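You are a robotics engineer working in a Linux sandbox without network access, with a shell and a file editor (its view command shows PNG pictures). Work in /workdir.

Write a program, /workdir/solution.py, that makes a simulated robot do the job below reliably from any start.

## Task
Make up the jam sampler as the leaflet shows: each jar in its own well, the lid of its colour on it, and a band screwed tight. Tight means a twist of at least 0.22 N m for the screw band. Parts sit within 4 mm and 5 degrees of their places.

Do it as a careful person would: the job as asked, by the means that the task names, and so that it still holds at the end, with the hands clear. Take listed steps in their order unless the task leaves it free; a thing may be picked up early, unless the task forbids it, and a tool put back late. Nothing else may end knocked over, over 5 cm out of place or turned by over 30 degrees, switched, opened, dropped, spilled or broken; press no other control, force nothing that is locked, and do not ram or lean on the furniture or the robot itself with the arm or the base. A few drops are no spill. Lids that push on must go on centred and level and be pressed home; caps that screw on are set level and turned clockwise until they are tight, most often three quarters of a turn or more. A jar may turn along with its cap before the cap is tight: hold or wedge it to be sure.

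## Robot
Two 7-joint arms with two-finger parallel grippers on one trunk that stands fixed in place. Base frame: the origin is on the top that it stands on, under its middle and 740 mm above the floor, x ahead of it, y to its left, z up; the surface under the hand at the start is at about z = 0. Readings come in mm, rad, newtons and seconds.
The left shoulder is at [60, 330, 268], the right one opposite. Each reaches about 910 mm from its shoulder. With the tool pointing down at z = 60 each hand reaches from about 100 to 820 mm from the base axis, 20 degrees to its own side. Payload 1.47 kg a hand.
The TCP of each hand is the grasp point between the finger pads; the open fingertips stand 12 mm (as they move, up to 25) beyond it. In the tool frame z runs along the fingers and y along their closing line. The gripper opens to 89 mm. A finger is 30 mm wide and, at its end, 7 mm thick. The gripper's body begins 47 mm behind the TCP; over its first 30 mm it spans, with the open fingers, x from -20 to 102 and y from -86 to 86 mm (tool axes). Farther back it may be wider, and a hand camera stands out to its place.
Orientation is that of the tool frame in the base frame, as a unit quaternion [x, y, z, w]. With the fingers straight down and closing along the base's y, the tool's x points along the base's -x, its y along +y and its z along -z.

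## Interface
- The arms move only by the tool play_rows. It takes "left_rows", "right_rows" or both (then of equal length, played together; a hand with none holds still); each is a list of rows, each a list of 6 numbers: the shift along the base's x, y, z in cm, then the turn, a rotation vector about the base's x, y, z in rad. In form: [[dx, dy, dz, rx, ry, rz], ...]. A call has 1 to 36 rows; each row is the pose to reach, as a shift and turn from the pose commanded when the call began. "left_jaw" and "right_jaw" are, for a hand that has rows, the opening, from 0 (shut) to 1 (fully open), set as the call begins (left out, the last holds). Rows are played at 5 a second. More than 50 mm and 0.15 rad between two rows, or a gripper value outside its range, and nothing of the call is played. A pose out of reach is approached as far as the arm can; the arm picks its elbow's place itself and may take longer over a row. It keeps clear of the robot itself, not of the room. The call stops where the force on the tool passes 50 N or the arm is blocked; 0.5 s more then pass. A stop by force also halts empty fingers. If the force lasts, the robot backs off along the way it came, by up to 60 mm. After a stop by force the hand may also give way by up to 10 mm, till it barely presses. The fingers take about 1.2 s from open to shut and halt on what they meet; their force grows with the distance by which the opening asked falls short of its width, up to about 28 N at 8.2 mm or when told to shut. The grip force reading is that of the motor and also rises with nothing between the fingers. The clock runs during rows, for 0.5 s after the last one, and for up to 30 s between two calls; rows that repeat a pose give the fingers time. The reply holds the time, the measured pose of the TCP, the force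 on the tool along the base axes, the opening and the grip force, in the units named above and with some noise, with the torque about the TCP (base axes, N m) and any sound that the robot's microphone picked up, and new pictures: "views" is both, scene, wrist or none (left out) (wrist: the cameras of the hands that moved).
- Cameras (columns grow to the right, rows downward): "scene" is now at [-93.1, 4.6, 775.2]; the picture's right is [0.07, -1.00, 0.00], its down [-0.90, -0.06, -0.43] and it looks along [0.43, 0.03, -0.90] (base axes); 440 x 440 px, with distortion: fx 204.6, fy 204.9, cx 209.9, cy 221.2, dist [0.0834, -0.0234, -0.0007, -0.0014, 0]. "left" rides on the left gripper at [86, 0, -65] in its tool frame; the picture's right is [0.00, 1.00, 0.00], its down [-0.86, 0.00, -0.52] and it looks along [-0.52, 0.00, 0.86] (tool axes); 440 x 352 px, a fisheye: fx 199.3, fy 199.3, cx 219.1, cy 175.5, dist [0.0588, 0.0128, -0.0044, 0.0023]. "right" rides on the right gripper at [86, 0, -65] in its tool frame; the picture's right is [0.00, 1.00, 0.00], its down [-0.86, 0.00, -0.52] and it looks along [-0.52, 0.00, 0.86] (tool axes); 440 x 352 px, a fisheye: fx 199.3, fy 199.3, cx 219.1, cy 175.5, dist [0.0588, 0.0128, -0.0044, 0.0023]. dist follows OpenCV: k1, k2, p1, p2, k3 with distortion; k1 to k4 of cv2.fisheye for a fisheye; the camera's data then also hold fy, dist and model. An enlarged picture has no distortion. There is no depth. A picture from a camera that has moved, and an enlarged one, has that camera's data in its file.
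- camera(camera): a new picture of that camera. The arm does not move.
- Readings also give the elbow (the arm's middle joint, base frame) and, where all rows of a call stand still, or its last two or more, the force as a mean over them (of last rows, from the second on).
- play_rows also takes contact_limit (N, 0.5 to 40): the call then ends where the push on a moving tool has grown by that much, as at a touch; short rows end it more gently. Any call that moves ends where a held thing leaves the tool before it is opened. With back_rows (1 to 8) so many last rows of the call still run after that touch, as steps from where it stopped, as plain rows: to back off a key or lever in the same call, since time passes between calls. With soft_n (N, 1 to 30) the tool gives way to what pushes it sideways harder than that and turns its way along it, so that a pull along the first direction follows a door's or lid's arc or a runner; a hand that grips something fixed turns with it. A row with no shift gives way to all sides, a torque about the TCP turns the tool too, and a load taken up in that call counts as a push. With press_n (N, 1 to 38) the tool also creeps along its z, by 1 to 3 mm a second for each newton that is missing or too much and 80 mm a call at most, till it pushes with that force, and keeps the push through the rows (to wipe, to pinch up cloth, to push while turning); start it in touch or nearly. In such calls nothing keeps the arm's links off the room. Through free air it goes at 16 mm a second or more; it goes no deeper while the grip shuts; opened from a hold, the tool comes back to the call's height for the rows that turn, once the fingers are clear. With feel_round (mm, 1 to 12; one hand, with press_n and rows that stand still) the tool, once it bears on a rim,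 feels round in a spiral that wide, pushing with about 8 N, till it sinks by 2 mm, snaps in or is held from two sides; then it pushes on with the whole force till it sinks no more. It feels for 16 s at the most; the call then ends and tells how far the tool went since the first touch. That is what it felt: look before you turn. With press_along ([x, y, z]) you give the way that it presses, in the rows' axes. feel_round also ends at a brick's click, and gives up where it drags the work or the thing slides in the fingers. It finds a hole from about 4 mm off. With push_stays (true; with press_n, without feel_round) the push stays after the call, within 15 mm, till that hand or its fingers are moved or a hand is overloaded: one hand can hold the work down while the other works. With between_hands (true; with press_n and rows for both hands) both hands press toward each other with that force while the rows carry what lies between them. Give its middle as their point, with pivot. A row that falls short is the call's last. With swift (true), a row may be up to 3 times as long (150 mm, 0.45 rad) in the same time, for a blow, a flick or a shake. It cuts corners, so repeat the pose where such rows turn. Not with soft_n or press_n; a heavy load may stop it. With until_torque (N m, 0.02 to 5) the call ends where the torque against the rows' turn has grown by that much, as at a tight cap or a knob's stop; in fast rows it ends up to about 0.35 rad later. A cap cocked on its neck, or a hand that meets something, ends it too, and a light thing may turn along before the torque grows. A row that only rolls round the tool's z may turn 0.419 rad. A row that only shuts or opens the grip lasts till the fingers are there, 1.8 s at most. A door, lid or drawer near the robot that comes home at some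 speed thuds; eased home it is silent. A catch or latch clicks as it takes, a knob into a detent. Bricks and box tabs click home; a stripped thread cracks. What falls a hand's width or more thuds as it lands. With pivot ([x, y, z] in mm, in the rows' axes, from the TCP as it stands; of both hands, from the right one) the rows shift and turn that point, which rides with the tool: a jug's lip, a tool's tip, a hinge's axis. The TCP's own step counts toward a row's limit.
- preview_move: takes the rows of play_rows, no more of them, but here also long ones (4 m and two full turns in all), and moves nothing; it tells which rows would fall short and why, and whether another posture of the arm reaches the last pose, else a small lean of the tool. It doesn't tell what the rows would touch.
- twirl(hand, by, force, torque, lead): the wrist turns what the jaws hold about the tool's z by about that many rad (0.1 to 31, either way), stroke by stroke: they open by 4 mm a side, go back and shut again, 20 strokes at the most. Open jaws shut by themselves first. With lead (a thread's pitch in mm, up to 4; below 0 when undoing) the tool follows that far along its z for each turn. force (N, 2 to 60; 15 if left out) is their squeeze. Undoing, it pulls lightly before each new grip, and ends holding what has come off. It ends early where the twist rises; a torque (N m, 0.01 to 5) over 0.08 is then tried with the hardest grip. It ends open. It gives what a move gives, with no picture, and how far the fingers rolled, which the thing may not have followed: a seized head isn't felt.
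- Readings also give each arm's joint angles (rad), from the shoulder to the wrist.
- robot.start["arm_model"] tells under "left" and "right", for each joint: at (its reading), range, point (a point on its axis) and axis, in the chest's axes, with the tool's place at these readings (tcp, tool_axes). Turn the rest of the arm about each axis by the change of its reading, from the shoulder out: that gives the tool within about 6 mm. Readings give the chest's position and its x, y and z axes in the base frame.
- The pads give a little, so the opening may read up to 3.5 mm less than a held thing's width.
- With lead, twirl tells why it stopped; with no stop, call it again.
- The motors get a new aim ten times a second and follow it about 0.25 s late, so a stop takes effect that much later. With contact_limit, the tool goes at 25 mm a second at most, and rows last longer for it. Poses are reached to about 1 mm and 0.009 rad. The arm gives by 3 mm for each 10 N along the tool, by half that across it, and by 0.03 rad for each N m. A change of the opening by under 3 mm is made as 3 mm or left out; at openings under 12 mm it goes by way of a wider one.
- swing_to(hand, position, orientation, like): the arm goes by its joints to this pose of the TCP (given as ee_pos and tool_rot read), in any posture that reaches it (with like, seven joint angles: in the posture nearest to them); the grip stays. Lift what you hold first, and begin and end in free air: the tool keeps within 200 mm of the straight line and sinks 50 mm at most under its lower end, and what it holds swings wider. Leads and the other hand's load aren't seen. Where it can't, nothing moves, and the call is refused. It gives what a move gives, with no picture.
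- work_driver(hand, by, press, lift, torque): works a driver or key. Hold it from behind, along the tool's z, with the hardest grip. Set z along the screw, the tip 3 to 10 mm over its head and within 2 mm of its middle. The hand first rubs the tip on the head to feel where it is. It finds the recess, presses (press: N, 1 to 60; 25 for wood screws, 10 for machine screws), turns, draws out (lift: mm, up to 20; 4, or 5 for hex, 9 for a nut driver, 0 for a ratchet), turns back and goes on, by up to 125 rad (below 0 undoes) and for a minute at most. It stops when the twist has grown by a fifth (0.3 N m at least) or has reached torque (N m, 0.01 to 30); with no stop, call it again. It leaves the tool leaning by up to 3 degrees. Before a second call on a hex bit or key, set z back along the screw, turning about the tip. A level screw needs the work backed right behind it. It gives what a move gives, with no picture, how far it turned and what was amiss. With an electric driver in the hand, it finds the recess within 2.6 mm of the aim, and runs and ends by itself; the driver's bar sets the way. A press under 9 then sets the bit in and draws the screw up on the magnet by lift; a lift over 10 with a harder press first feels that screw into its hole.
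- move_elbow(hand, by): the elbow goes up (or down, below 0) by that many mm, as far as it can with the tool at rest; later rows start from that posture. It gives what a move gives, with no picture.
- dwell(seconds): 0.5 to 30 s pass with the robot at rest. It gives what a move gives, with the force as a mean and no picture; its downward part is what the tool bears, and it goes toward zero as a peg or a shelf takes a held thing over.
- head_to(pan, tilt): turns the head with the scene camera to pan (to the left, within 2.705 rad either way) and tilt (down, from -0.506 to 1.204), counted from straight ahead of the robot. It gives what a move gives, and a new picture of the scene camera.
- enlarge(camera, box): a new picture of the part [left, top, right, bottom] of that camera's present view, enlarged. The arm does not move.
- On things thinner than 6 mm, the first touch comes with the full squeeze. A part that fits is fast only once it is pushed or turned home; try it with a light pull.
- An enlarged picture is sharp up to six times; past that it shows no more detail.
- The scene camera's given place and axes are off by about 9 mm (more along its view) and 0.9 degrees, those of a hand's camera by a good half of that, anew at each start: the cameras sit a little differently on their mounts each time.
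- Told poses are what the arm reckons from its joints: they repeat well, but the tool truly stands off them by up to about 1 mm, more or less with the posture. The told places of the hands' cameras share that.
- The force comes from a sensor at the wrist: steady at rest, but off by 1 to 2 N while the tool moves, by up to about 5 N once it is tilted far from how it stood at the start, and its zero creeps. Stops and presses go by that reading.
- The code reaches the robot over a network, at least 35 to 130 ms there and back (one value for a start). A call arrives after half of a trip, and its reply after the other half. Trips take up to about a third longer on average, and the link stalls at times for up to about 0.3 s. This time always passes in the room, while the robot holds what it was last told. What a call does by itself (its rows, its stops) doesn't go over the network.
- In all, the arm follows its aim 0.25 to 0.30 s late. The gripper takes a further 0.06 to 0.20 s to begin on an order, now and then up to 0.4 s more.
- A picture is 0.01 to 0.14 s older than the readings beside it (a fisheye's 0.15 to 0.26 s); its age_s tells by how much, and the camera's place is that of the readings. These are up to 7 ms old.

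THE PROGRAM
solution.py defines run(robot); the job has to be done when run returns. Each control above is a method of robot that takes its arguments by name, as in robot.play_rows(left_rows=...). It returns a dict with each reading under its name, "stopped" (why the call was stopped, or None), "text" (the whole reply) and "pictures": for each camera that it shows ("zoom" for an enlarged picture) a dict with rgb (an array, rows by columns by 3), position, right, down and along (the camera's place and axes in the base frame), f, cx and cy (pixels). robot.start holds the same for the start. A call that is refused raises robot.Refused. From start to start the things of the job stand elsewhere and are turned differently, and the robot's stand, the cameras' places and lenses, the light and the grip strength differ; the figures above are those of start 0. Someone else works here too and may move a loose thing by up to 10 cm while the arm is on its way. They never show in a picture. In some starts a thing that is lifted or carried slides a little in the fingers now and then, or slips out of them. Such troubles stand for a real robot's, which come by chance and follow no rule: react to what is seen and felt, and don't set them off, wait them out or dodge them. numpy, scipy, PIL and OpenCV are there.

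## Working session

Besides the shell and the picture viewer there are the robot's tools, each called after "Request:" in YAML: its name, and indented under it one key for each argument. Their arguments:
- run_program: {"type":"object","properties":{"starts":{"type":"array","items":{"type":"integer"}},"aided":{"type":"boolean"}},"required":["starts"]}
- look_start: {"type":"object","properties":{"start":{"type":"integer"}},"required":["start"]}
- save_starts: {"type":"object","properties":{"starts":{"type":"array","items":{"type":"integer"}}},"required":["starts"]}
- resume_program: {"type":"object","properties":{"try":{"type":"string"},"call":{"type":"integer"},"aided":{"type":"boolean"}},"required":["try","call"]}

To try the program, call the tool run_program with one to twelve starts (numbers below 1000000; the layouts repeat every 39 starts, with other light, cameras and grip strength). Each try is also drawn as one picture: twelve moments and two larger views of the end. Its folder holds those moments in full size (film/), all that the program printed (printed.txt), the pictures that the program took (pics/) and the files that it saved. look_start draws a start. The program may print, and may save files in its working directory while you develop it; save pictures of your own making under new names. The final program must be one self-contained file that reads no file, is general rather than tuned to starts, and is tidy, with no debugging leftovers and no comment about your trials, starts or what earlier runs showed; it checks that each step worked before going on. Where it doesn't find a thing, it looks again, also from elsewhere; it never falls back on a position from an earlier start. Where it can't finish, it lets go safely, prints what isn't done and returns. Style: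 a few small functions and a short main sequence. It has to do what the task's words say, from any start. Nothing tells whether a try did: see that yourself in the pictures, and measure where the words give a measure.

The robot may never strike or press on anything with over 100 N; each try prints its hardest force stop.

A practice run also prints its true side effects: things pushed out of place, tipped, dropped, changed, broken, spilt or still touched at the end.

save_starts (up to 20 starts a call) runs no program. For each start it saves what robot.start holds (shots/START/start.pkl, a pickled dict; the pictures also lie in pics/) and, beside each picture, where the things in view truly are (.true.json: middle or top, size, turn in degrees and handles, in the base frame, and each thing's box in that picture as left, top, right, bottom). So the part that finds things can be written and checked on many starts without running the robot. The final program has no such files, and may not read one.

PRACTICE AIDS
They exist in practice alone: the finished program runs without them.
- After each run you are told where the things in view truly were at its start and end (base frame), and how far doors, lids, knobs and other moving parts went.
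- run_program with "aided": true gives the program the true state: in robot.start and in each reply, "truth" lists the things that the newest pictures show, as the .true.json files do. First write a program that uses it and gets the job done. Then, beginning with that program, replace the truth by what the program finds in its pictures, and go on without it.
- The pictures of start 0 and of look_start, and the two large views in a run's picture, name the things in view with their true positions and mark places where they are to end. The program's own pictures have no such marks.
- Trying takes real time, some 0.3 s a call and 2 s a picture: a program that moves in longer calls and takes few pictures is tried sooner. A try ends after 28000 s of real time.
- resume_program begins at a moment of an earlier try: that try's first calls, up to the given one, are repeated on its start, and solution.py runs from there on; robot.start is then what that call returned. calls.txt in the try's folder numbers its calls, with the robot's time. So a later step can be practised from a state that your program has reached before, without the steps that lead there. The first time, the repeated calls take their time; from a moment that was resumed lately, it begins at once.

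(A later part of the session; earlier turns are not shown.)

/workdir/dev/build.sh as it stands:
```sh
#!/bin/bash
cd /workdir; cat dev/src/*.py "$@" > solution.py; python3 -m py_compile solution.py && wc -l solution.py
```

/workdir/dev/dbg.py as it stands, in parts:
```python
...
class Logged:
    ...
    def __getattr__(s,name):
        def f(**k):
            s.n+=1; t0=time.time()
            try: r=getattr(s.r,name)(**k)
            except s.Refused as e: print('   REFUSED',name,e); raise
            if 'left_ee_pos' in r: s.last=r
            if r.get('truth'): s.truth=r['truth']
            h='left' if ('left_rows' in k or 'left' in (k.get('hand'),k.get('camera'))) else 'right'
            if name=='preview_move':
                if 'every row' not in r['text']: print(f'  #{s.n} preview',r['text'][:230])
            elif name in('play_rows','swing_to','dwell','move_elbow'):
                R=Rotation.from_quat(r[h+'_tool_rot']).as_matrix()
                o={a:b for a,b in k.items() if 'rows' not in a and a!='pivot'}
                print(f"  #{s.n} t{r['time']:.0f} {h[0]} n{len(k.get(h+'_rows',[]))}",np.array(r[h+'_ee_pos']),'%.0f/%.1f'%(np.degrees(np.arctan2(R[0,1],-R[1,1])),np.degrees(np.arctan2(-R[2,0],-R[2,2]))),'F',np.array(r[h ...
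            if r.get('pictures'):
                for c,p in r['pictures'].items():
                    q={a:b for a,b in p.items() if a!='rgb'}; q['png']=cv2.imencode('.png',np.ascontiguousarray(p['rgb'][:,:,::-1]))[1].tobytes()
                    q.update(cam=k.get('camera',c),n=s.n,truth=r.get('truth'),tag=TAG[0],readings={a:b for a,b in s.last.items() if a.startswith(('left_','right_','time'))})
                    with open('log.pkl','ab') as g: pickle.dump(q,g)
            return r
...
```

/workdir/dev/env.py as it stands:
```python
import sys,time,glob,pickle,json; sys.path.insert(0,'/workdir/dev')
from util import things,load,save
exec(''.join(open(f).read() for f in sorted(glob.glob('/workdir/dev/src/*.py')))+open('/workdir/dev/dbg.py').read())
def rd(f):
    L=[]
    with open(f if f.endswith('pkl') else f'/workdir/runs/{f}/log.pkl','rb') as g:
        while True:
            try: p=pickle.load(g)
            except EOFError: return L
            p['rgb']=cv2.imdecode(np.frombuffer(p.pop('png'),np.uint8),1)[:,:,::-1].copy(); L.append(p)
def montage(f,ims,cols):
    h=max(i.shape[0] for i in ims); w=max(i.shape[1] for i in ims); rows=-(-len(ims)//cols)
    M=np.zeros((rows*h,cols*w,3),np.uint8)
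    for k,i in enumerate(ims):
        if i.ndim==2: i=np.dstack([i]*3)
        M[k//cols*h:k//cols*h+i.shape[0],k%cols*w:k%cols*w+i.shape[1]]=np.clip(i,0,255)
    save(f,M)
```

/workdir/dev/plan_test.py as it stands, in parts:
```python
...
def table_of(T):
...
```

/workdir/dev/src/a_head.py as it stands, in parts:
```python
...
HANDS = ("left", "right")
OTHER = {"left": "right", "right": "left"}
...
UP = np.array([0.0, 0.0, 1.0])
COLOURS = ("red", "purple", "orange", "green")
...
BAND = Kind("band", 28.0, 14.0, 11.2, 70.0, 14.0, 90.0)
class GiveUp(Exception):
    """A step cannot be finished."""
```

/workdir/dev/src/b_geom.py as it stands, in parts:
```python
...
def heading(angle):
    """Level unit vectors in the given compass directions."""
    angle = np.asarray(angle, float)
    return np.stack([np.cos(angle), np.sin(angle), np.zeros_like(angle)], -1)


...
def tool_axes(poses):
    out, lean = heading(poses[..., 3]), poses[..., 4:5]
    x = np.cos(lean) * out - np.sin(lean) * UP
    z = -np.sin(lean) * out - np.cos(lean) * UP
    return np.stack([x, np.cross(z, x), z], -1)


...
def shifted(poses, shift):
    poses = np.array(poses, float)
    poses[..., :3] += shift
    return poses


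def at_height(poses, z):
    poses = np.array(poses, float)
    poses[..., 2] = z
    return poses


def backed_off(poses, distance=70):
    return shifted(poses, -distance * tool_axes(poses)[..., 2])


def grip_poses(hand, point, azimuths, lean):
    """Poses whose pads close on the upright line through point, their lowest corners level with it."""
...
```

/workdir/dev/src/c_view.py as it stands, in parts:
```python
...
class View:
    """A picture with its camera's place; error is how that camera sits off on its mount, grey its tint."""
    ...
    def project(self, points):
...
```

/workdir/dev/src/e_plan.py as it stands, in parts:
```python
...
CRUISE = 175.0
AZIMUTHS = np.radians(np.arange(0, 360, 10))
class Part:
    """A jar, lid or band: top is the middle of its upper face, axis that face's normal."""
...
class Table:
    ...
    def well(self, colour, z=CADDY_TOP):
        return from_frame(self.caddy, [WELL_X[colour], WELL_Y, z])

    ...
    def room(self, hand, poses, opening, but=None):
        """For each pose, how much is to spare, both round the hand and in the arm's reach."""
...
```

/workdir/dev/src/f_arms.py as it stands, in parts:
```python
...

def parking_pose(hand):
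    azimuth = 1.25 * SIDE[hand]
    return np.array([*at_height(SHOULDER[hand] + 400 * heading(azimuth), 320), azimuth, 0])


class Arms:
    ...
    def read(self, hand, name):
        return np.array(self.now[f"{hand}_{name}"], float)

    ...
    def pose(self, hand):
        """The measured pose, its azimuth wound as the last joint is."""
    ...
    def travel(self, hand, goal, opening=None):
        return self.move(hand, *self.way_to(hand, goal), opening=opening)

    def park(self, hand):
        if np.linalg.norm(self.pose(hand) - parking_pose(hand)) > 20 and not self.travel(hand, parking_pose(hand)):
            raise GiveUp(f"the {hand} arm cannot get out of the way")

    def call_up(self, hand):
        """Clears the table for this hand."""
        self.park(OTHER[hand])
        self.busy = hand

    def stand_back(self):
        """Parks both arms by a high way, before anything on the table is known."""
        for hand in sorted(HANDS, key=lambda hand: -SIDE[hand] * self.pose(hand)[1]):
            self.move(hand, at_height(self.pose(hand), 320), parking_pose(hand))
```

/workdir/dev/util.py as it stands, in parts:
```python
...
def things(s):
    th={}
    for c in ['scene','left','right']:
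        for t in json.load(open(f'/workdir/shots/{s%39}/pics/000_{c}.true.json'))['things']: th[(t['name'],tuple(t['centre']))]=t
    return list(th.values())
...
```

```bash
cd /workdir; cut -c1-230 runs/017_start3/printed.txt | head -16; cut -c1-230 runs/017_start7/printed.txt | head -16; cd dev; cat > t4.py <<'E'
from env import *
L=rd('017_start3')[5:]
montage('../view/a.png',[p['rgb'] for p in L if p['tag']=='calib']+[p['rgb'] for p in L if p['tag']!='calib']+[p['rgb'] for p in rd('017_start7') if 'jar' in p['tag']],4)
E
python3 t4.py
```

```text
  #1 t4 r n18 [ 186.1 -709.4  319.8] -72/0.0 F [0.  0.1 0.2] Tz 0.0 w 88.8 q [-1.2 -0.3 -0.1  2.1 -0.   1.4  0. ]  
  #2 t10 l n25 [408.8 598.9 320.5] -8/-0.3 F [ 0.1  0.  -0.1] Tz 0.0 w 88.8 q [-0.3 -0.1 -0.3  1.9 -0.   1.3 -0.8]  
  #3 t13 l n11 [186.5 709.2 319.5] 72/0.4 F [-0.4 -0.1  0. ] Tz 0.0 w 88.8 q [-0.7 -0.3 -0.5  2.  -0.1  1.4  0.1]  
leaflet [ 494.  -212.    -1.6] -90.0 0.88251364
  #9 t22 l n35 [ 195.1 -138.9  290.4] -74/-0.1 F [ 0.1  0.  -0.2] Tz 0.0 w 88.8 q [ 0.3  0.1  1.   1.8 -0.1  1.3  0. ]  
  #10 t23 r n0 [ 186.  -709.4  319.8] -72/0.0 F [-0.1  0.1 -0.1] Tz 0.0 w 88.8 q [-1.2 -0.3 -0.1  2.1 -0.   1.4  0. ] seconds=0.50 
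  #12 t26 l n13 [ 157.  -150.   199.3] 18/-0.0 F [-0.1  0.1 -0.2] Tz 0.0 w 88.8 q [ 0.5  0.1  0.9  2.  -0.1  1.   1.8]  
  #13 t27 r n0 [ 185.9 -709.4  319.8] -72/0.0 F [-0.1  0.2  0. ] Tz 0.0 w 88.8 q [-1.2 -0.3 -0.1  2.1 -0.   1.4  0. ] seconds=0.50 
  #15 t32 l n22 [ 225.1 -130.4  200.5] -147/0.2 F [0.1 0.1 0. ] Tz 0.0 w 88.8 q [ 0.   0.3  1.3  2.  -0.3  1.1 -1.1]  
  #16 t34 l n3 [ 233.7 -128.   200. ] -166/-0.1 F [ 0.2  0.1 -0.1] Tz -0.01 w 88.8 q [-0.   0.4  1.4  2.  -0.4  1.1 -1.4]  
  #17 t35 r n0 [ 186.  -709.4  319.8] -72/0.0 F [-0.2  0.1 -0.1] Tz 0.0 w 88.8 q [-1.2 -0.3 -0.1  2.1 -0.   1.4  0. ] seconds=0.50 
jar [362. 185.  70.] [362. 185.  58. -30.   0.] True
  #20 t40 l n22 [361.5 185.1 121.5] -30/-0.0 F [0.2 0.1 0.2] Tz 0.0 w 74.1 q [-1.7  0.5  2.2  2.6 -0.5  0.9  0.3] left_jaw=0.83 
jar [ 83. 215.  70.] [ 83.4 212.8  62.5 -80.   38. ] True
  #23 t44 l n16 [ 83.9 212.6 122.3] -80/37.9 F [ 0.5 -0.9  3.2] Tz 0.01 w 74.1 q [-1.2  0.5  2.6  2.8 -0.2  1.5  0.2] left_jaw=0.83 
band [271. 353.  14.] [270.8 353.   28.4  10.   15. ] True
  #1 t4 l n17 [186.6 709.7 319.9] 72/-0.1 F [-0.1 -0.5  0.2] Tz 0.0 w 88.8 q [-1.2 -0.3 -0.1  2.1 -0.   1.4  0. ]  
  #2 t10 r n25 [ 429.5 -565.4  319.9] 8/-0.4 F [-0.4  0.3  0. ] Tz 0.01 w 88.8 q [-0.  -0.2 -0.5  1.9 -0.1  1.4 -0.6]  
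  #3 t12 r n11 [ 185.9 -709.2  320.1] -71/0.1 F [ 0.   0.2 -0.1] Tz 0.01 w 88.8 q [-0.4 -0.4 -0.7  2.  -0.2  1.4  0.2]  
leaflet [578.  201.   -1.6] -93.0 0.9683968
  #9 t19 l n16 [343.5 270.4 290.2] -12/0.2 F [ 0.2 -0.3  0.1] Tz 0.0 w 88.8 q [-0.4 -0.8  0.5  2.4  0.3  1.4 -0.3]  
  #10 t20 r n0 [ 186.3 -709.2  320. ] -72/0.1 F [-0.1  0.2 -0.1] Tz 0.01 w 88.8 q [-0.4 -0.4 -0.7  2.  -0.2  1.4  0.2] seconds=0.50 
  #12 t23 l n13 [335.3 231.8 199.9] 80/-0.2 F [-0.2 -0.1  0.2] Tz 0.01 w 88.8 q [-0.7 -1.   0.9  2.6  0.7  1.4  1.1]  
  #13 t24 r n0 [ 186.3 -709.2  320. ] -72/0.2 F [-0.1  0.3 -0.2] Tz 0.01 w 88.8 q [-0.4 -0.4 -0.7  2.  -0.2  1.4  0.2] seconds=0.50 
  #15 t30 l n23 [351.6 303.9 199.8] -92/-0.1 F [-0.1 -0.4  0.1] Tz 0.01 w 88.8 q [-0.2 -0.6  0.3  2.7  0.2  1.1 -1.7]  
  #16 t30 l n2 [352.5 309.9 200.3] -103/0.0 F [ 0.1 -0.6  0.4] Tz 0.0 w 88.8 q [-0.2 -0.6  0.2  2.7  0.1  1.1 -1.9]  
  #17 t32 r n0 [ 186.3 -709.2  320. ] -72/0.1 F [0.1 0.1 0. ] Tz 0.0 w 88.8 q [-0.4 -0.4 -0.7  2.  -0.2  1.4  0.2] seconds=0.50 
jar [305. 673.  70.] [304.9 672.9  61.1  50.   15. ] True
  #20 t37 l n24 [304.3 673.1 121.6] 50/15.3 F [ 0.6 -0.5 -0.1] Tz -0.04 w 74.0 q [-0.9  0.2 -0.   2.1 -0.   1.1 -0.1] left_jaw=0.83 
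jar [501. 532.  70.] [500.8 531.9  61.1  30.   15. ] True
  #23 t42 l n18 [500.9 531.9 122.6] 30/15.2 F [ 0.6 -0.4  0. ] Tz -0.02 w 74.0 q [-0.7  0.4  0.2  1.8 -0.1  1.2  0.1] left_jaw=0.83 
lid [366. -55.  24.] [365.9 -54.9  44.1 -50.   15. ] True
```

View /workdir/view/a.png

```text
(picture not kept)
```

```bash
cd /workdir/dev; python3 - <<'E'
f='src/f_arms.py'; s=open(f).read()
a=s.index('    def park(self'); b=s.index('    def stand_back')
s=s[:a]+'''    def park(self, hand):
        """Takes the arm aside and untwists it there."""
        goal = parking_pose(hand)
        arrived = np.linalg.norm(self.pose(hand) - goal) < 20 or self.travel(hand, goal)
        if not arrived and self.pose(hand)[2] < CRUISE + 60:
            raise GiveUp(f"the {hand} arm cannot get out of the way")
        if not arrived or np.abs(self.read(hand, "joint angles") - PARKED_JOINTS).max() > 0.5:
            self.now = self.robot.swing_to(hand=hand, position=goal[:3].tolist(), like=PARKED_JOINTS,
                                           orientation=Rotation.from_matrix(tool_axes(goal)).as_quat().tolist())

    def call_up(self, hand):
        """Clears the table for this hand."""
        self.park(OTHER[hand])
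        if np.abs(self.read(hand, "joint angles")[[2, 4]]).max() > 1.4:
            self.park(hand)
        self.busy = hand

'''+s[b:]
s=s.replace('def parking_pose','PARKED_JOINTS = [-0.5, -0.4, -0.65, 2.05, -0.2, 1.4, 0.2]\n\n\ndef parking_pose')
open(f,'w').write(s)
f='dbg.py'; s=open(f).read()
s=s.replace("FL={","import builtins\ndef print(*a,**k):\n    with open('log.txt','a') as g: builtins.print(*a,**k,file=g)\nFL={")
s=s.replace("            elif name in('play_rows','swing_to','dwell','move_elbow'):","            elif name in('play_rows','swing_to','move_elbow'):")
open(f,'w').write(s)
f='env.py'; s=open(f).read()
s=s.replace("def rd(f)","del print\ndef rd(f)")
open(f,'w').write(s)
E
./build.sh dev/dbg.py dev/collect.py
```

```text
525 solution.py
```

Request:
run_program:
  starts: [2,4,10,37,18,24,34,29]
  aided: true

```text
start 2: the program ran to its end; ended at 98 s after 56 calls; force stops 0; side effects: none; picture: runs/018_start2/film.png
truly, at the start (base frame, mm): jam caddy middle [318.0, -70.0, 14.0], turned -90.0 degrees; strawberry jam jar middle [445.0, -34.0, 35.0], turned 158.0 degrees; red flat lid middle [359.0, -414.0, 22.0], turned -154.0 degrees; grape jam jar middle [132.0, -19.0, 35.0], turned 153.0 degrees; purple flat lid middle [241.0, -374.0, 22.0], turned -154.0 degrees; peach jam jar middle [584.0, 282.0, 35.0], turned -88.0 degrees; orange flat lid middle [320.0, -335.0, 22.0], turned -154.0 degrees; mint jam jar middle [432.0, 150.0, 35.0], turned 173.0 degrees; green flat lid middle [280.0, -453.0, 22.0], turned -154.0 degrees; screw band middle [567.0, -470.0, 7.0], turned 8.0 degrees; screw band middle [421.0, -125.0, 7.0], turned -171.0 degrees; screw band middle [303.0, 273.0, 7.0], turned 31.0 degrees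; screw band middle [118.0, 218.0, 7.0], turned -29.0 degrees; red and cream tile middle [330.0, -552.0, 10.0], turned -85.0 degrees; lid rest middle [300.0, -394.0, 10.0], turned -64.0 degrees; green and cream tile middle [410.0, -632.0, 10.0], turned 89.0 degrees
truly, at the end (base frame, mm): jam caddy middle [318.0, -70.0, 14.0], turned -90.0 degrees; strawberry jam jar middle [445.0, -34.0, 35.0], turned 158.0 degrees; red flat lid middle [359.0, -414.0, 22.0], turned -154.0 degrees; grape jam jar middle [132.0, -19.0, 35.0], turned 153.0 degrees; purple flat lid middle [241.0, -374.0, 22.0], turned -154.0 degrees; peach jam jar middle [584.0, 282.0, 35.0], turned -88.0 degrees; orange flat lid middle [320.0, -335.0, 22.0], turned -154.0 degrees; mint jam jar middle [432.0, 150.0, 35.0], turned 173.0 degrees; green flat lid middle [280.0, -453.0, 22.0], turned -154.0 degrees; screw band middle [567.0, -470.0, 7.0], turned 8.0 degrees; screw band middle [421.0, -125.0, 7.0], turned -171.0 degrees; screw band middle [303.0, 273.0, 7.0], turned 31.0 degrees; screw band middle [118.0, 218.0, 7.0], turned -29.0 degrees; sampler leaflet middle [641.0, -171.0, 133.0], turned -99.0 degrees; lid rest middle [300.0, -394.0, 10.0], turned -64.0 degrees; rotor vane middle [317.0, 790.0, 40.0], turned -90.0 degrees

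start 4: the program crashed; ended at 50 s after 29 calls; force stops 0; side effects: none; picture: runs/018_start4/film.png
truly, at the start (base frame, mm): jam caddy middle [325.0, -190.0, 14.0], turned -90.0 degrees; strawberry jam jar middle [163.0, 212.0, 35.0], turned -147.0 degrees; red flat lid middle [246.0, -524.0, 22.0], turned -173.0 degrees; grape jam jar middle [269.0, 154.0, 35.0], turned 45.0 degrees; purple flat lid middle [148.0, -447.0, 22.0], turned -173.0 degrees; peach jam jar middle [134.0, 30.0, 35.0], turned 4.0 degrees; orange flat lid middle [235.0, -436.0, 22.0], turned -173.0 degrees; mint jam jar middle [434.0, 117.0, 35.0], turned 88.0 degrees; green flat lid middle [159.0, -535.0, 22.0], turned -173.0 degrees; screw band middle [460.0, -129.0, 7.0], turned 159.0 degrees; screw band middle [523.0, -473.0, 7.0], turned -107.0 degrees; screw band middle [430.0, 13.0, 7.0], turned 92.0 degrees; screw band middle [188.0, -249.0, 7.0], turned -106.0 degrees; red and cream tile middle [250.0, -732.0, 10.0], turned -89.0 degrees; blue and yellow tile middle [250.0, -652.0, 10.0], turned -92.0 degrees; green and cream tile middle [250.0, -812.0, 10.0], turned -92.0 degrees
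truly, at the end (base frame, mm): jam caddy middle [325.0, -190.0, 14.0], turned -90.0 degrees; strawberry jam jar middle [163.0, 212.0, 35.0], turned -147.0 degrees; red flat lid middle [246.0, -524.0, 22.0], turned -173.0 degrees; grape jam jar middle [327.0, 195.0, 35.0], turned 44.0 degrees; purple flat lid middle [148.0, -447.0, 22.0], turned -173.0 degrees; peach jam jar middle [134.0, 30.0, 35.0], turned 4.0 degrees; orange flat lid middle [235.0, -436.0, 22.0], turned -173.0 degrees; mint jam jar middle [434.0, 117.0, 35.0], turned 88.0 degrees; green flat lid middle [159.0, -535.0, 22.0], turned -173.0 degrees; screw band middle [460.0, -129.0, 7.0], turned 159.0 degrees; screw band middle [523.0, -473.0, 7.0], turned -107.0 degrees; screw band middle [430.0, 13.0, 7.0], turned 92.0 degrees; screw band middle [188.0, -249.0, 7.0], turned -106.0 degrees; red and cream tile middle [250.0, -732.0, 10.0], turned -89.0 degrees; blue and yellow tile middle [250.0, -652.0, 10.0], turned -92.0 degrees; green and cream tile middle [250.0, -812.0, 10.0], turned -92.0 degrees
Traceback (most recent call last):
  File "solution.py", line 510, in run
    A.call_up(h); TAG[0]='calib'
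    ~~~~~~~~~^^^
  File "solution.py", line 444, in call_up
    self.park(OTHER[hand])
    ~~~~~~~~~^^^^^^^^^^^^^
  File "solution.py", line 437, in park
    raise GiveUp(f"the {hand} arm cannot get out of the way")
<run_path>.GiveUp: the left arm cannot get out of the way

start 10: the program ran to its end; ended at 94 s after 51 calls; force stops 0; side effects: none; picture: runs/018_start10/film.png
truly, at the start (base frame, mm): jam caddy middle [249.0, -149.0, 14.0], turned -174.0 degrees; strawberry jam jar middle [103.0, 5.0, 35.0], turned 39.0 degrees; red flat lid middle [403.0, -498.0, 22.0], turned -153.0 degrees; grape jam jar middle [362.0, 120.0, 35.0], turned 75.0 degrees; purple flat lid middle [284.0, -460.0, 22.0], turned -153.0 degrees; peach jam jar middle [371.0, 249.0, 35.0], turned 7.0 degrees; orange flat lid middle [362.0, -419.0, 22.0], turned -153.0 degrees; mint jam jar middle [342.0, -12.0, 35.0], turned -26.0 degrees; green flat lid middle [324.0, -538.0, 22.0], turned -153.0 degrees; screw band middle [207.0, -303.0, 7.0], turned -158.0 degrees; screw band middle [381.0, -290.0, 7.0], turned -56.0 degrees; screw band middle [208.0, -5.0, 7.0], turned 62.0 degrees; screw band middle [143.0, 120.0, 7.0], turned 96.0 degrees; lid rest middle [343.0, -479.0, 10.0], turned -63.0 degrees; red and cream tile middle [330.0, -652.0, 10.0], turned -85.0 degrees; blue and yellow tile middle [250.0, -652.0, 10.0], turned -92.0 degrees
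truly, at the end (base frame, mm): jam caddy middle [249.0, -149.0, 14.0], turned -174.0 degrees; strawberry jam jar middle [103.0, 5.0, 35.0], turned 39.0 degrees; red flat lid middle [403.0, -498.0, 22.0], turned -153.0 degrees; grape jam jar middle [362.0, 120.0, 35.0], turned 75.0 degrees; purple flat lid middle [284.0, -460.0, 22.0], turned -153.0 degrees; peach jam jar middle [371.0, 249.0, 35.0], turned 7.0 degrees; orange flat lid middle [362.0, -419.0, 22.0], turned -153.0 degrees; mint jam jar middle [342.0, -12.0, 35.0], turned -26.0 degrees; green flat lid middle [324.0, -538.0, 22.0], turned -153.0 degrees; screw band middle [207.0, -303.0, 7.0], turned -158.0 degrees; screw band middle [381.0, -290.0, 7.0], turned -56.0 degrees; screw band middle [208.0, -5.0, 7.0], turned 62.0 degrees; screw band middle [143.0, 120.0, 7.0], turned 96.0 degrees; lid rest middle [343.0, -479.0, 10.0], turned -63.0 degrees; sampler leaflet middle [619.0, -284.0, 133.0], turned -93.0 degrees; rotor vane middle [317.0, 690.0, 40.0], turned -90.0 degrees

start 37: the program ran to its end; ended at 92 s after 51 calls; force stops 0; side effects: none; picture: runs/018_start37/film.png
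truly, at the start (base frame, mm): jam caddy middle [299.0, -177.0, 14.0], turned 22.0 degrees; strawberry jam jar middle [458.0, 140.0, 35.0], turned -10.0 degrees; red flat lid middle [315.0, -497.0, 22.0], turned -157.0 degrees; grape jam jar middle [570.0, 162.0, 35.0], turned 149.0 degrees; purple flat lid middle [200.0, -450.0, 22.0], turned -157.0 degrees; peach jam jar middle [467.0, 238.0, 35.0], turned -57.0 degrees; orange flat lid middle [281.0, -416.0, 22.0], turned -157.0 degrees; mint jam jar middle [320.0, 224.0, 35.0], turned 108.0 degrees; green flat lid middle [234.0, -531.0, 22.0], turned -157.0 degrees; screw band middle [412.0, -349.0, 7.0], turned -145.0 degrees; screw band middle [584.0, -478.0, 7.0], turned -92.0 degrees; screw band middle [224.0, 86.0, 7.0], turned 137.0 degrees; screw band middle [75.0, 163.0, 7.0], turned -15.0 degrees; red and cream tile middle [250.0, -732.0, 10.0], turned -89.0 degrees; blue and yellow tile middle [250.0, -652.0, 10.0], turned -92.0 degrees; green and cream tile middle [250.0, -812.0, 10.0], turned -92.0 degrees
truly, at the end (base frame, mm): jam caddy middle [299.0, -177.0, 14.0], turned 22.0 degrees; strawberry jam jar middle [458.0, 140.0, 35.0], turned -10.0 degrees; red flat lid middle [315.0, -497.0, 22.0], turned -157.0 degrees; grape jam jar middle [570.0, 162.0, 35.0], turned 149.0 degrees; purple flat lid middle [200.0, -450.0, 22.0], turned -157.0 degrees; peach jam jar middle [467.0, 238.0, 35.0], turned -57.0 degrees; orange flat lid middle [281.0, -416.0, 22.0], turned -157.0 degrees; mint jam jar middle [320.0, 224.0, 35.0], turned 108.0 degrees; green flat lid middle [234.0, -531.0, 22.0], turned -157.0 degrees; screw band middle [412.0, -349.0, 7.0], turned -145.0 degrees; screw band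 middle [584.0, -478.0, 7.0], turned -92.0 degrees; screw band middle [224.0, 86.0, 7.0], turned 137.0 degrees; screw band middle [75.0, 163.0, 7.0], turned -15.0 degrees; rotor vane middle [317.0, 690.0, 40.0], turned -90.0 degrees; sampler leaflet middle [609.0, -170.0, 133.0], turned -90.0 degrees; red and cream tile middle [330.0, -652.0, 10.0], turned -85.0 degrees

start 18: the program crashed; ended at 67 s after 35 calls; force stops 0; side effects: none; picture: runs/018_start18/film.png
truly, at the start (base frame, mm): jam caddy middle [327.0, -81.0, 14.0], turned -90.0 degrees; strawberry jam jar middle [466.0, -152.0, 35.0], turned 24.0 degrees; red flat lid middle [267.0, -444.0, 22.0], turned 171.0 degrees; grape jam jar middle [158.0, -7.0, 35.0], turned 47.0 degrees; purple flat lid middle [193.0, -344.0, 22.0], turned 171.0 degrees; peach jam jar middle [318.0, 222.0, 35.0], turned -163.0 degrees; orange flat lid middle [280.0, -357.0, 22.0], turned 171.0 degrees; mint jam jar middle [496.0, 136.0, 35.0], turned -100.0 degrees; green flat lid middle [180.0, -431.0, 22.0], turned 171.0 degrees; screw band middle [108.0, -204.0, 7.0], turned 168.0 degrees; screw band middle [612.0, -413.0, 7.0], turned -116.0 degrees; screw band middle [44.0, 225.0, 7.0], turned -103.0 degrees; screw band middle [243.0, 372.0, 7.0], turned -95.0 degrees; lid rest middle [230.0, -394.0, 10.0], turned -99.0 degrees; sampler leaflet middle [656.0, -93.0, 133.0], turned -93.0 degrees; red and cream tile middle [330.0, -552.0, 10.0], turned -85.0 degrees
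truly, at the end (base frame, mm): jam caddy middle [327.0, -81.0, 14.0], turned -90.0 degrees; strawberry jam jar middle [466.0, -152.0, 35.0], turned 24.0 degrees; red flat lid middle [267.0, -444.0, 22.0], turned 171.0 degrees; grape jam jar middle [158.0, -7.0, 35.0], turned 47.0 degrees; purple flat lid middle [193.0, -344.0, 22.0], turned 171.0 degrees; peach jam jar middle [318.0, 222.0, 35.0], turned -163.0 degrees; orange flat lid middle [280.0, -357.0, 22.0], turned 171.0 degrees; mint jam jar middle [496.0, 136.0, 35.0], turned -100.0 degrees; green flat lid middle [180.0, -431.0, 22.0], turned 171.0 degrees; screw band middle [108.0, -204.0, 7.0], turned 168.0 degrees; screw band middle [612.0, -413.0, 7.0], turned -116.0 degrees; screw band middle [44.0, 225.0, 7.0], turned -103.0 degrees; screw band middle [243.0, 372.0, 7.0], turned -95.0 degrees; green and cream tile middle [250.0, -712.0, 10.0], turned -92.0 degrees; red and cream tile middle [250.0, -632.0, 10.0], turned -89.0 degrees; red and cream tile middle [330.0, -712.0, 10.0], turned 177.0 degrees
Traceback (most recent call last):
  File "solution.py", line 510, in run
    A.call_up(h); TAG[0]='calib'
    ~~~~~~~~~^^^
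  File "solution.py", line 444, in call_up
    self.park(OTHER[hand])
    ~~~~~~~~~^^^^^^^^^^^^^
  File "solution.py", line 437, in park
    raise GiveUp(f"the {hand} arm cannot get out of the way")
<run_path>.GiveUp: the left arm cannot get out of the way

start 24: the program ran to its end; ended at 99 s after 51 calls; force stops 0; side effects: none; picture: runs/018_start24/film.png
truly, at the start (base frame, mm): jam caddy middle [286.0, -33.0, 14.0], turned -109.0 degrees; strawberry jam jar middle [313.0, 232.0, 35.0], turned -15.0 degrees; red flat lid middle [259.0, -400.0, 22.0], turned 152.0 degrees; grape jam jar middle [316.0, 334.0, 35.0], turned 7.0 degrees; purple flat lid middle [224.0, -280.0, 22.0], turned 152.0 degrees; peach jam jar middle [200.0, 420.0, 35.0], turned 30.0 degrees; orange flat lid middle [301.0, -322.0, 22.0], turned 152.0 degrees; mint jam jar middle [417.0, 387.0, 35.0], turned -157.0 degrees; green flat lid middle [182.0, -358.0, 22.0], turned 152.0 degrees; screw band middle [561.0, -293.0, 7.0], turned 106.0 degrees; screw band middle [526.0, -444.0, 7.0], turned 56.0 degrees; screw band middle [107.0, 115.0, 7.0], turned -87.0 degrees; screw band middle [184.0, 222.0, 7.0], turned 129.0 degrees; sampler leaflet middle [573.0, 91.0, 133.0], turned -92.0 degrees; lid rest middle [241.0, -340.0, 10.0], turned -118.0 degrees
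truly, at the end (base frame, mm): jam caddy middle [286.0, -33.0, 14.0], turned -109.0 degrees; strawberry jam jar middle [313.0, 232.0, 35.0], turned -15.0 degrees; red flat lid middle [259.0, -400.0, 22.0], turned 152.0 degrees; grape jam jar middle [316.0, 334.0, 35.0], turned 7.0 degrees; purple flat lid middle [224.0, -280.0, 22.0], turned 152.0 degrees; peach jam jar middle [200.0, 420.0, 35.0], turned 30.0 degrees; orange flat lid middle [301.0, -322.0, 22.0], turned 152.0 degrees; mint jam jar middle [417.0, 387.0, 35.0], turned -157.0 degrees; green flat lid middle [182.0, -358.0, 22.0], turned 152.0 degrees; screw band middle [561.0, -293.0, 7.0], turned 106.0 degrees; screw band middle [526.0, -444.0, 7.0], turned 56.0 degrees; screw band middle [107.0, 115.0, 7.0], turned -87.0 degrees; screw band middle [184.0, 222.0, 7.0], turned 129.0 degrees; green and cream tile middle [360.0, -582.0, 10.0], turned 89.0 degrees; red and cream tile middle [280.0, -502.0, 10.0], turned -85.0 degrees; red and cream tile middle [360.0, -662.0, 10.0], turned -92.0 degrees

start 34: the program ran to its end; ended at 94 s after 51 calls; force stops 0; side effects: none; picture: runs/018_start34/film.png
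truly, at the start (base frame, mm): jam caddy middle [252.0, -33.0, 14.0], turned -180.0 degrees; strawberry jam jar middle [407.0, 112.0, 35.0], turned -153.0 degrees; red flat lid middle [424.0, -391.0, 22.0], turned -170.0 degrees; grape jam jar middle [358.0, 292.0, 35.0], turned -153.0 degrees; purple flat lid middle [321.0, -320.0, 22.0], turned -170.0 degrees; peach jam jar middle [572.0, 286.0, 35.0], turned -58.0 degrees; orange flat lid middle [408.0, -305.0, 22.0], turned -170.0 degrees; mint jam jar middle [293.0, 110.0, 35.0], turned 46.0 degrees; green flat lid middle [337.0, -407.0, 22.0], turned -170.0 degrees; screw band middle [104.0, -202.0, 7.0], turned 62.0 degrees; screw band middle [263.0, -163.0, 7.0], turned 6.0 degrees; screw band middle [172.0, 155.0, 7.0], turned -54.0 degrees; screw band middle [236.0, 273.0, 7.0], turned -79.0 degrees; sampler leaflet middle [618.0, -76.0, 133.0], turned -79.0 degrees; lid rest middle [372.0, -356.0, 10.0], turned -80.0 degrees
truly, at the end (base frame, mm): jam caddy middle [252.0, -33.0, 14.0], turned -180.0 degrees; strawberry jam jar middle [407.0, 112.0, 35.0], turned -153.0 degrees; red flat lid middle [424.0, -391.0, 22.0], turned -170.0 degrees; grape jam jar middle [358.0, 292.0, 35.0], turned -153.0 degrees; purple flat lid middle [321.0, -320.0, 22.0], turned -170.0 degrees; peach jam jar middle [572.0, 286.0, 35.0], turned -58.0 degrees; orange flat lid middle [408.0, -305.0, 22.0], turned -170.0 degrees; mint jam jar middle [293.0, 110.0, 35.0], turned 46.0 degrees; green flat lid middle [337.0, -407.0, 22.0], turned -170.0 degrees; screw band middle [104.0, -202.0, 7.0], turned 62.0 degrees; screw band middle [263.0, -163.0, 7.0], turned 6.0 degrees; screw band middle [172.0, 155.0, 7.0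], turned -54.0 degrees; screw band middle [236.0, 273.0, 7.0], turned -79.0 degrees; rotor vane middle [317.0, 790.0, 40.0], turned -90.0 degrees; rotor vane middle [389.0, 790.0, 40.0], turned -90.0 degrees; vane holder middle [274.0, 850.0, 19.0], turned -90.0 degrees

start 29: the program ran to its end; ended at 93 s after 56 calls; force stops 0; side effects: none; picture: runs/018_start29/film.png
truly, at the start (base frame, mm): jam caddy middle [308.0, 180.0, 14.0], turned -174.0 degrees; strawberry jam jar middle [200.0, 364.0, 35.0], turned -98.0 degrees; red flat lid middle [308.0, -31.0, 22.0], turned -170.0 degrees; grape jam jar middle [289.0, 368.0, 35.0], turned 29.0 degrees; purple flat lid middle [206.0, 41.0, 22.0], turned -170.0 degrees; peach jam jar middle [464.0, 314.0, 35.0], turned -155.0 degrees; orange flat lid middle [293.0, 56.0, 22.0], turned -170.0 degrees; mint jam jar middle [549.0, 568.0, 35.0], turned 140.0 degrees; green flat lid middle [221.0, -46.0, 22.0], turned -170.0 degrees; screw band middle [412.0, -140.0, 7.0], turned -32.0 degrees; screw band middle [475.0, 14.0, 7.0], turned 12.0 degrees; screw band middle [311.0, 517.0, 7.0], turned 71.0 degrees; screw band middle [143.0, 609.0, 7.0], turned -172.0 degrees; lid rest middle [257.0, 5.0, 10.0], turned -80.0 degrees; sampler leaflet middle [644.0, 210.0, 133.0], turned -85.0 degrees; red and cream tile middle [330.0, -252.0, 10.0], turned -85.0 degrees
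truly, at the end (base frame, mm): jam caddy middle [308.0, 180.0, 14.0], turned -174.0 degrees; strawberry jam jar middle [200.0, 364.0, 35.0], turned -98.0 degrees; red flat lid middle [308.0, -31.0, 22.0], turned -170.0 degrees; grape jam jar middle [289.0, 368.0, 35.0], turned 29.0 degrees; purple flat lid middle [206.0, 41.0, 22.0], turned -170.0 degrees; peach jam jar middle [464.0, 314.0, 35.0], turned -155.0 degrees; orange flat lid middle [293.0, 56.0, 22.0], turned -170.0 degrees; mint jam jar middle [549.0, 568.0, 35.0], turned 140.0 degrees; green flat lid middle [221.0, -46.0, 22.0], turned -170.0 degrees; screw band middle [412.0, -140.0, 7.0], turned -32.0 degrees; screw band middle [475.0, 14.0, 7.0], turned 12.0 degrees; screw band middle [143.0, 609.0, 7.0], turned -172.0 degrees; red and cream tile middle [330.0, -252.0, 10.0], turned -85.0 degrees; green and cream tile middle [410.0, -332.0, 10.0], turned 89.0 degrees; blue and yellow tile middle [250.0, -252.0, 10.0], turned -92.0 degrees; green and cream tile middle [330.0, -332.0, 10.0], turned -94.0 degrees
```

```bash
cd /workdir; grep -E "leaflet|preview|False|REFUSED|row " runs/018*/log.txt | cut -c1-260
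```

```text
runs/018_start10/log.txt:leaflet [ 613.  -261.    -1.6] -90.0 0.95671785
runs/018_start10/log.txt:  #26 preview left hand would fall short: row 24, 25 (row 24: the arm would meet the robot's body; short by 8.0 mm and 0.0 rad; no clear posture reaches the last pose from here; it does with the tool turned by [-0.14, 0.227, 0.0] rad a
runs/018_start10/log.txt:band [ 207. -303.   14.] [ 207.  -303.    25.3  -60.     0. ] False
runs/018_start18/log.txt:leaflet [ 683.  -128.    -1.6] -93.0 0.8137992
runs/018_start18/log.txt:  #29 preview left hand would fall short: row 19, 20, 21, 22, 23, 24, 25, 26, 27, 28, 29, 30, 31 (row 19: the arm would meet the other arm; short by 8.0 mm and 0.105 rad; another posture of the arm reaches the last pose)
runs/018_start18/log.txt:band [ 108. -204.   14.] [ 107.8 -204.1   28.4   20.    15. ] False
runs/018_start18/log.txt:  #32 preview left hand would fall short: row 20, 21, 22, 23, 24, 25 (row 20: joint 1, 2 at its end (1 is at the shoulder); short by 27.0 mm and 0.0 rad; another posture of the arm reaches the last pose)
runs/018_start18/log.txt:band [ 44. 225.  14.] [ 44.4 222.8  29.8 -80.   38. ] False
runs/018_start2/log.txt:leaflet [ 634.  -177.    -1.7] -99.0 0.9609236
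runs/018_start24/log.txt:leaflet [564.   89.   -1.6] -90.0 0.9906528
runs/018_start29/log.txt:leaflet [641.  194.   -1.5] -87.0 0.9956494
runs/018_start34/log.txt:leaflet [606.  -79.   -1.4] -78.0 0.9817044
runs/018_start34/log.txt:  #26 preview left hand would fall short: row 21, 22, 23, 24, 25, 26, 27, 28, 29 (row 21: the arm would meet the other arm; short by 23.0 mm and 0.017 rad; another posture of the arm reaches the last pose)
runs/018_start34/log.txt:band [ 104. -202.   14.] [ 103.8 -202.1   28.4   20.    15. ] False
runs/018_start37/log.txt:leaflet [ 620.  -170.    -1.6] -93.0 0.9822338
runs/018_start4/log.txt:leaflet [ 662.  -219.    -1.6] -90.0 0.9168583
runs/018_start4/log.txt:  #26 preview left hand would fall short: row 9, 10, 11, 12, 13, 14, 15, 16, 17, 18 (row 9: the arm would meet the other arm; short by 18.0 mm and 0.052 rad; no clear posture reaches the last pose from here; it does with the tool turned
runs/018_start4/log.txt:band [ 188. -249.   14.] [ 188.  -249.    25.3  -80.     0. ] False
```

```bash
cd /workdir; for s in 4 18; do tail -8 runs/018_start$s/log.txt | cut -c1-330; echo; done; for s in 10 34; do grep -A5 '#26' runs/018_start$s/log.txt | cut -c1-200; done
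```

```text
jar [269. 154.  70.] [269. 154.  58. -40.   0.] True
  #21 t42 l n19 [268.6 153.6 121.8] -40/-0.3 F [-0.3 -0.2 -0.1] Tz 0.0 w 74.0 q [ 0.  -0.7  0.7  2.8  0.6  0.9 -0.4] left_jaw=0.83 
jar [134.  30.  70.] [134.  30.  58. -40.   0.] True
  #24 t46 l n12 [134.1  29.8 121.7] -40/0.2 F [ 0.  -0.1 -0.1] Tz 0.01 w 74.0 q [ 0.2 -0.8  1.1  2.7  0.8  1.1 -0. ] left_jaw=0.83 
  #26 preview left hand would fall short: row 9, 10, 11, 12, 13, 14, 15, 16, 17, 18 (row 9: the arm would meet the other arm; short by 18.0 mm and 0.052 rad; no clear posture reaches the last pose from here; it does with the tool turned by [-0.
band [ 188. -249.   14.] [ 188.  -249.    25.3  -80.     0. ] False
  #27 t49 l n14 [ 174.7 -171.7  176.1] -69/0.3 F [-0.1  0.3  0. ] Tz 0.0 w 70.0 q [-0.7 -0.6  1.9  1.9  0.6  1.1 -0.3] left_jaw=0.79 
  #29 t50 l n36 [ 174.7 -171.3  177.8] -69/-0.0 F [-0.3  0.3 -0.3] Tz 0.0 w 70.0 q [-0.7 -0.5  1.8  1.9  0.6  1.1 -0.3]  

  #27 t53 l n24 [ 192.8 -344.   122.3] -130/-15.0 F [ 0.3 -0.1  0.5] Tz -0.01 w 66.1 q [ 0.7  1.   0.9  1.3 -0.6  1.  -0.6] left_jaw=0.74 
  #29 preview left hand would fall short: row 19, 20, 21, 22, 23, 24, 25, 26, 27, 28, 29, 30, 31 (row 19: the arm would meet the other arm; short by 8.0 mm and 0.105 rad; another posture of the arm reaches the last pose)
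band [ 108. -204.   14.] [ 107.8 -204.1   28.4   20.    15. ] False
  #30 t58 l n27 [ 155.6 -202.2  175.2] -19/7.2 F [-0.1 -0.2 -0.1] Tz 0.01 w 69.9 q [ 0.7  0.4  0.7  1.7 -0.2  1.1  1.2] left_jaw=0.79 
  #32 preview left hand would fall short: row 20, 21, 22, 23, 24, 25 (row 20: joint 1, 2 at its end (1 is at the shoulder); short by 27.0 mm and 0.0 rad; another posture of the arm reaches the last pose)
band [ 44. 225.  14.] [ 44.4 222.8  29.8 -80.   38. ] False
  #33 t64 l n21 [ 44.6 222.6 162.6] -80/38.0 F [-2.1  0.4 -0.9] Tz -0.17 w 69.9 q [ 3.1  2.1 -2.   2.6  0.6  2.5 -1.5] left_jaw=0.79 
  #35 t67 l n28 [127.8 205.6 203.1] -50/30.6 F [-1.5  0.8 -0.8] Tz -0.04 w 69.9 q [ 2.6  1.7 -2.2  2.6  0.6  2.3 -1.2]  

  #26 preview left hand would fall short: row 24, 25 (row 24: the arm would meet the robot's body; short by 8.0 mm and 0.0 rad; no clear posture reaches the last pose from here; it does with the tool 
band [ 207. -303.   14.] [ 207.  -303.    25.3  -60.     0. ] False
  #27 t52 l n21 [ 207.4 -303.   121.7] -60/0.0 F [0.  0.1 0. ] Tz -0.01 w 70.1 q [ 0.9  0.8  0.7  1.3 -0.5  1.2  0.6] left_jaw=0.79 
band [208.  -5.  14.] [208.   -5.   25.3 -50.    0. ] True
  #30 t56 l n15 [207.3  -5.4 122.2] -50/0.0 F [-0.1  0.4  0. ] Tz 0.0 w 70.1 q [ 0.4 -0.3  0.8  2.6  0.3  0.8  0.1] left_jaw=0.79 
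  #32 t64 l n35 [186.2 709.8 320.3] 72/-0.1 F [-0.3  0.4 -0.2] Tz -0.01 w 70.1 q [-0.6 -0.3 -0.6  2.1 -0.2  1.4  0.2]  
  #26 preview left hand would fall short: row 21, 22, 23, 24, 25, 26, 27, 28, 29 (row 21: the arm would meet the other arm; short by 23.0 mm and 0.017 rad; another posture of the arm reaches the last 
band [ 104. -202.   14.] [ 103.8 -202.1   28.4   20.    15. ] False
  #27 t52 l n25 [ 139.3 -177.1  175.2] 18/14.1 F [-0.1 -0.2 -0.4] Tz 0.0 w 69.8 q [0.6 0.2 0.8 2.  0.1 0.9 1.6] left_jaw=0.79 
  #29 t60 l n31 [186.1 710.1 320.1] 72/0.2 F [0.5 0.  0. ] Tz 0.01 w 69.8 q [-0.3 -0.4 -0.8  2.  -0.3  1.4  0.3]  
  #30 t65 r n24 [251.9 -32.6 290.2] 57/0.2 F [-0.4  0.1  0.2] Tz 0.01 w 88.9 q [ 0.7 -0.4  0.3  2.3  0.1  1.3 -0.1]  
  #33 t69 r n13 [285.8 -55.2 199.5] 149/-0.5 F [-0.4  0.1  0.1] Tz 0.0 w 88.9 q [ 0.9 -0.4 -0.   2.5  0.   1.  -1.7]  
```

```bash
cd /workdir/dev; cat > t5.py <<'E'
from env import *
t=table_of(things(34)); t.loose=[]; t.placed=[Part(BAND,c,t.well(c,85)) for c in COLOURS]
top=t.well('green',85); print(top)
np.set_printoptions(precision=0,linewidth=250)
print(np.degrees(AZIMUTHS))
for h in HANDS:
  for l in (20,28,35):
    p=grip_poses(h,top-13*UP,AZIMUTHS,np.radians(l)); print('turn',h,l,np.clip(t.room(h,p,66,top),-9,99).astype(int))
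  for l in (38,44,50):
    p=grip_poses(h,at_height(top,32),AZIMUTHS,np.radians(l)); p=shifted(p,14*heading(p[:,3])); print('hold',h,l,np.clip(t.room(h,shifted(p,5*UP),70,top),-9,99).astype(int)); print('back',h,l,np.clip(t.room(h,backed_off(p),70,top),-9,99).astype(int))
# mast picture
L=rd('018_start34'); ims=[]
for p in [p for p in L if p['tag']=='calib']:
    v=View(p); im=cv2.resize(p['rgb'],None,fx=1.5,fy=1.5)
    for x in (-50,0,50):
        for z in (0,50,100,150,200,250,300):
            u=np.int32(v.project(np.array([x,0,z*1.]))*1.5); cv2.circle(im,tuple(map(int,u)),2,(255,0,0) if x else (0,255,0),-1)
    ims.append(im)
montage('../view/a.png',[ims[i] for i in (1,5)],2)
E
python3 t5.py
```

```text
[123. -47.  85.]
[  0.  10.  20.  30.  40.  50.  60.  70.  80.  90. 100. 110. 120. 130. 140. 150. 160. 170. 180. 190. 200. 210. 220. 230. 240. 250. 260. 270. 280. 290. 300. 310. 320. 330. 340. 350.]
turn left 20 [28 28 30 32 26 20 16 13  9 -1 -9  0  4 -9 -9 -9 -9 -9 -9 -9 -9 -9 -9 -9 -4  4 14 14 13 13 16 20 26 32 30 28]
turn left 28 [13 14 17 25 26 20 16 13 12  0 -9  1  2 -9 -9 -9 -9 -9 -9 -9 -9 -9 -9 -9 -9 -5  4 14 12 13 16 20 26 25 17 14]
turn left 35 [ 0  1  6 17 25 20 16 13 12  1 -9  2  6 -9 -9 -9 -9 -9 -9 -9 -9 -9 -9 -9 -9 -9  0 13 12 13 16 20 25 17  6  1]
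hold left 38 [-9 -5  6 -3 -6 -8 -9 -9 -3 -9 -9 -9 -5 -9 -9 -9 -9 -9 -9 -9 -9 -9 -9 -9 -9 -9 -8  4 -3 -9 -9 -8 -6 -3  6 -5]
back left 38 [ 8  8  5  5  5  5 10 -9 -9 -9 -9 -9 -9 -9 -9 -9 -9 -9 -9 -9 -9 -9 -9 -9 -9 -9 -9 -9  6 20 10  5  5  5  5  8]
hold left 44 [-9 -6  0 -8 -9 -9 -9 -9 -9 -9 -9 -9 -9 -9 -9 -9 -9 -9 -9 -9 -9 -9 -9 -9 -9 -9 -9 -6 -1 -9 -9 -9 -9 -8  0 -6]
back left 44 [-8 -7  0  0  0  0 10 -9 -9 -9 -9 -9 -9 -9 -9 -9 -9 -9 -9 -9 -9 -9 -9 -9 -9 -9 -9 -9 -3 22 10  0  0  0  0 -7]
hold left 50 [-9 -9 -9 -9 -9 -9 -9 -9 -9 -9 -9 -9 -9 -9 -9 -9 -9 -9 -9 -9 -9 -9 -9 -9 -9 -9 -9 -9  0 -9 -9 -9 -9 -9 -9 -9]
back left 50 [-9 -9 -4 -4 -4 -1  4 -9 -9 -9 -9 -9 -9 -9 -9 -9 -9 -9 -9 -9 -9 -9 -9 -9 -9 -9 -9 -9 -6 22 12 -1 -4 -4 -4 -9]
turn right 20 [28 28 30 32 26 20 16 13 13 14 15 13  4 -9 -9 -9 -9 -9 -9 -9  2  8 -2 -9 -9 -9 -9 -9 -9 -6  2 14 26 31 30 28]
turn right 28 [13 14 17 25 26 20 16 13 12 14 16  2 -9 -9 -9 -9 -9 -9 -9 -9  0 -7 -9 -9 -9 -9 -9 -9 -9 -9 -9  1 21 25 17 14]
turn right 35 [ 0  1  6 17 25 20 16 13 12 13 11 -4 -9 -9 -9 -9 -9 -9 -9 -9  6 -9 -9 -9 -9 -9 -9 -9 -9 -9 -9 -5 18 17  6  1]
hold right 38 [-9 -5  6 -3 -6 -8 -9 -9 -3 -5 -9 -9 -9 -9 -9 -9 -9 -9 -9 -9 -6 -9 -9 -9 -9 -9 -9 -9 -9 -9 -9 -8 -6 -3  6 -5]
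back right 38 [ 8  8  5  5  5  5 10 20 29 16 -5 -9 -9 -9 -9 -9 -9 -9 -9 -9 -9 -9 -9 -9 -9 -9 -9 -9 -9 -9 -9 -4  5  5  5  8]
hold right 44 [-9 -6  0 -8 -9 -9 -9 -9 -1 -5 -9 -9 -9 -9 -9 -9 -9 -9 -9 -9 -9 -9 -9 -9 -9 -9 -9 -9 -9 -9 -9 -9 -9 -8  0 -6]
back right 44 [-8 -7  0  0  0  0 10 22 31 13 -9 -9 -9 -9 -9 -9 -9 -9 -9 -9 -9 -9 -9 -9 -9 -9 -9 -9 -9 -9 -9  0  0  0  0 -7]
hold right 50 [-9 -9 -9 -9 -9 -9 -9 -9  0 -5 -9 -9 -9 -9 -9 -9 -9 -9 -9 -9 -9 -9 -9 -9 -9 -9 -9 -9 -9 -9 -9 -9 -9 -9 -9 -9]
back right 50 [-9 -9 -4 -4 -4 -1 12 22 33  7 -9 -9 -9 -9 -9 -9 -9 -9 -9 -9 -9 -5 -9 -9 -9 -9 -9 -9 -9 -9 -9 -1 -4 -4 -4 -9]
```

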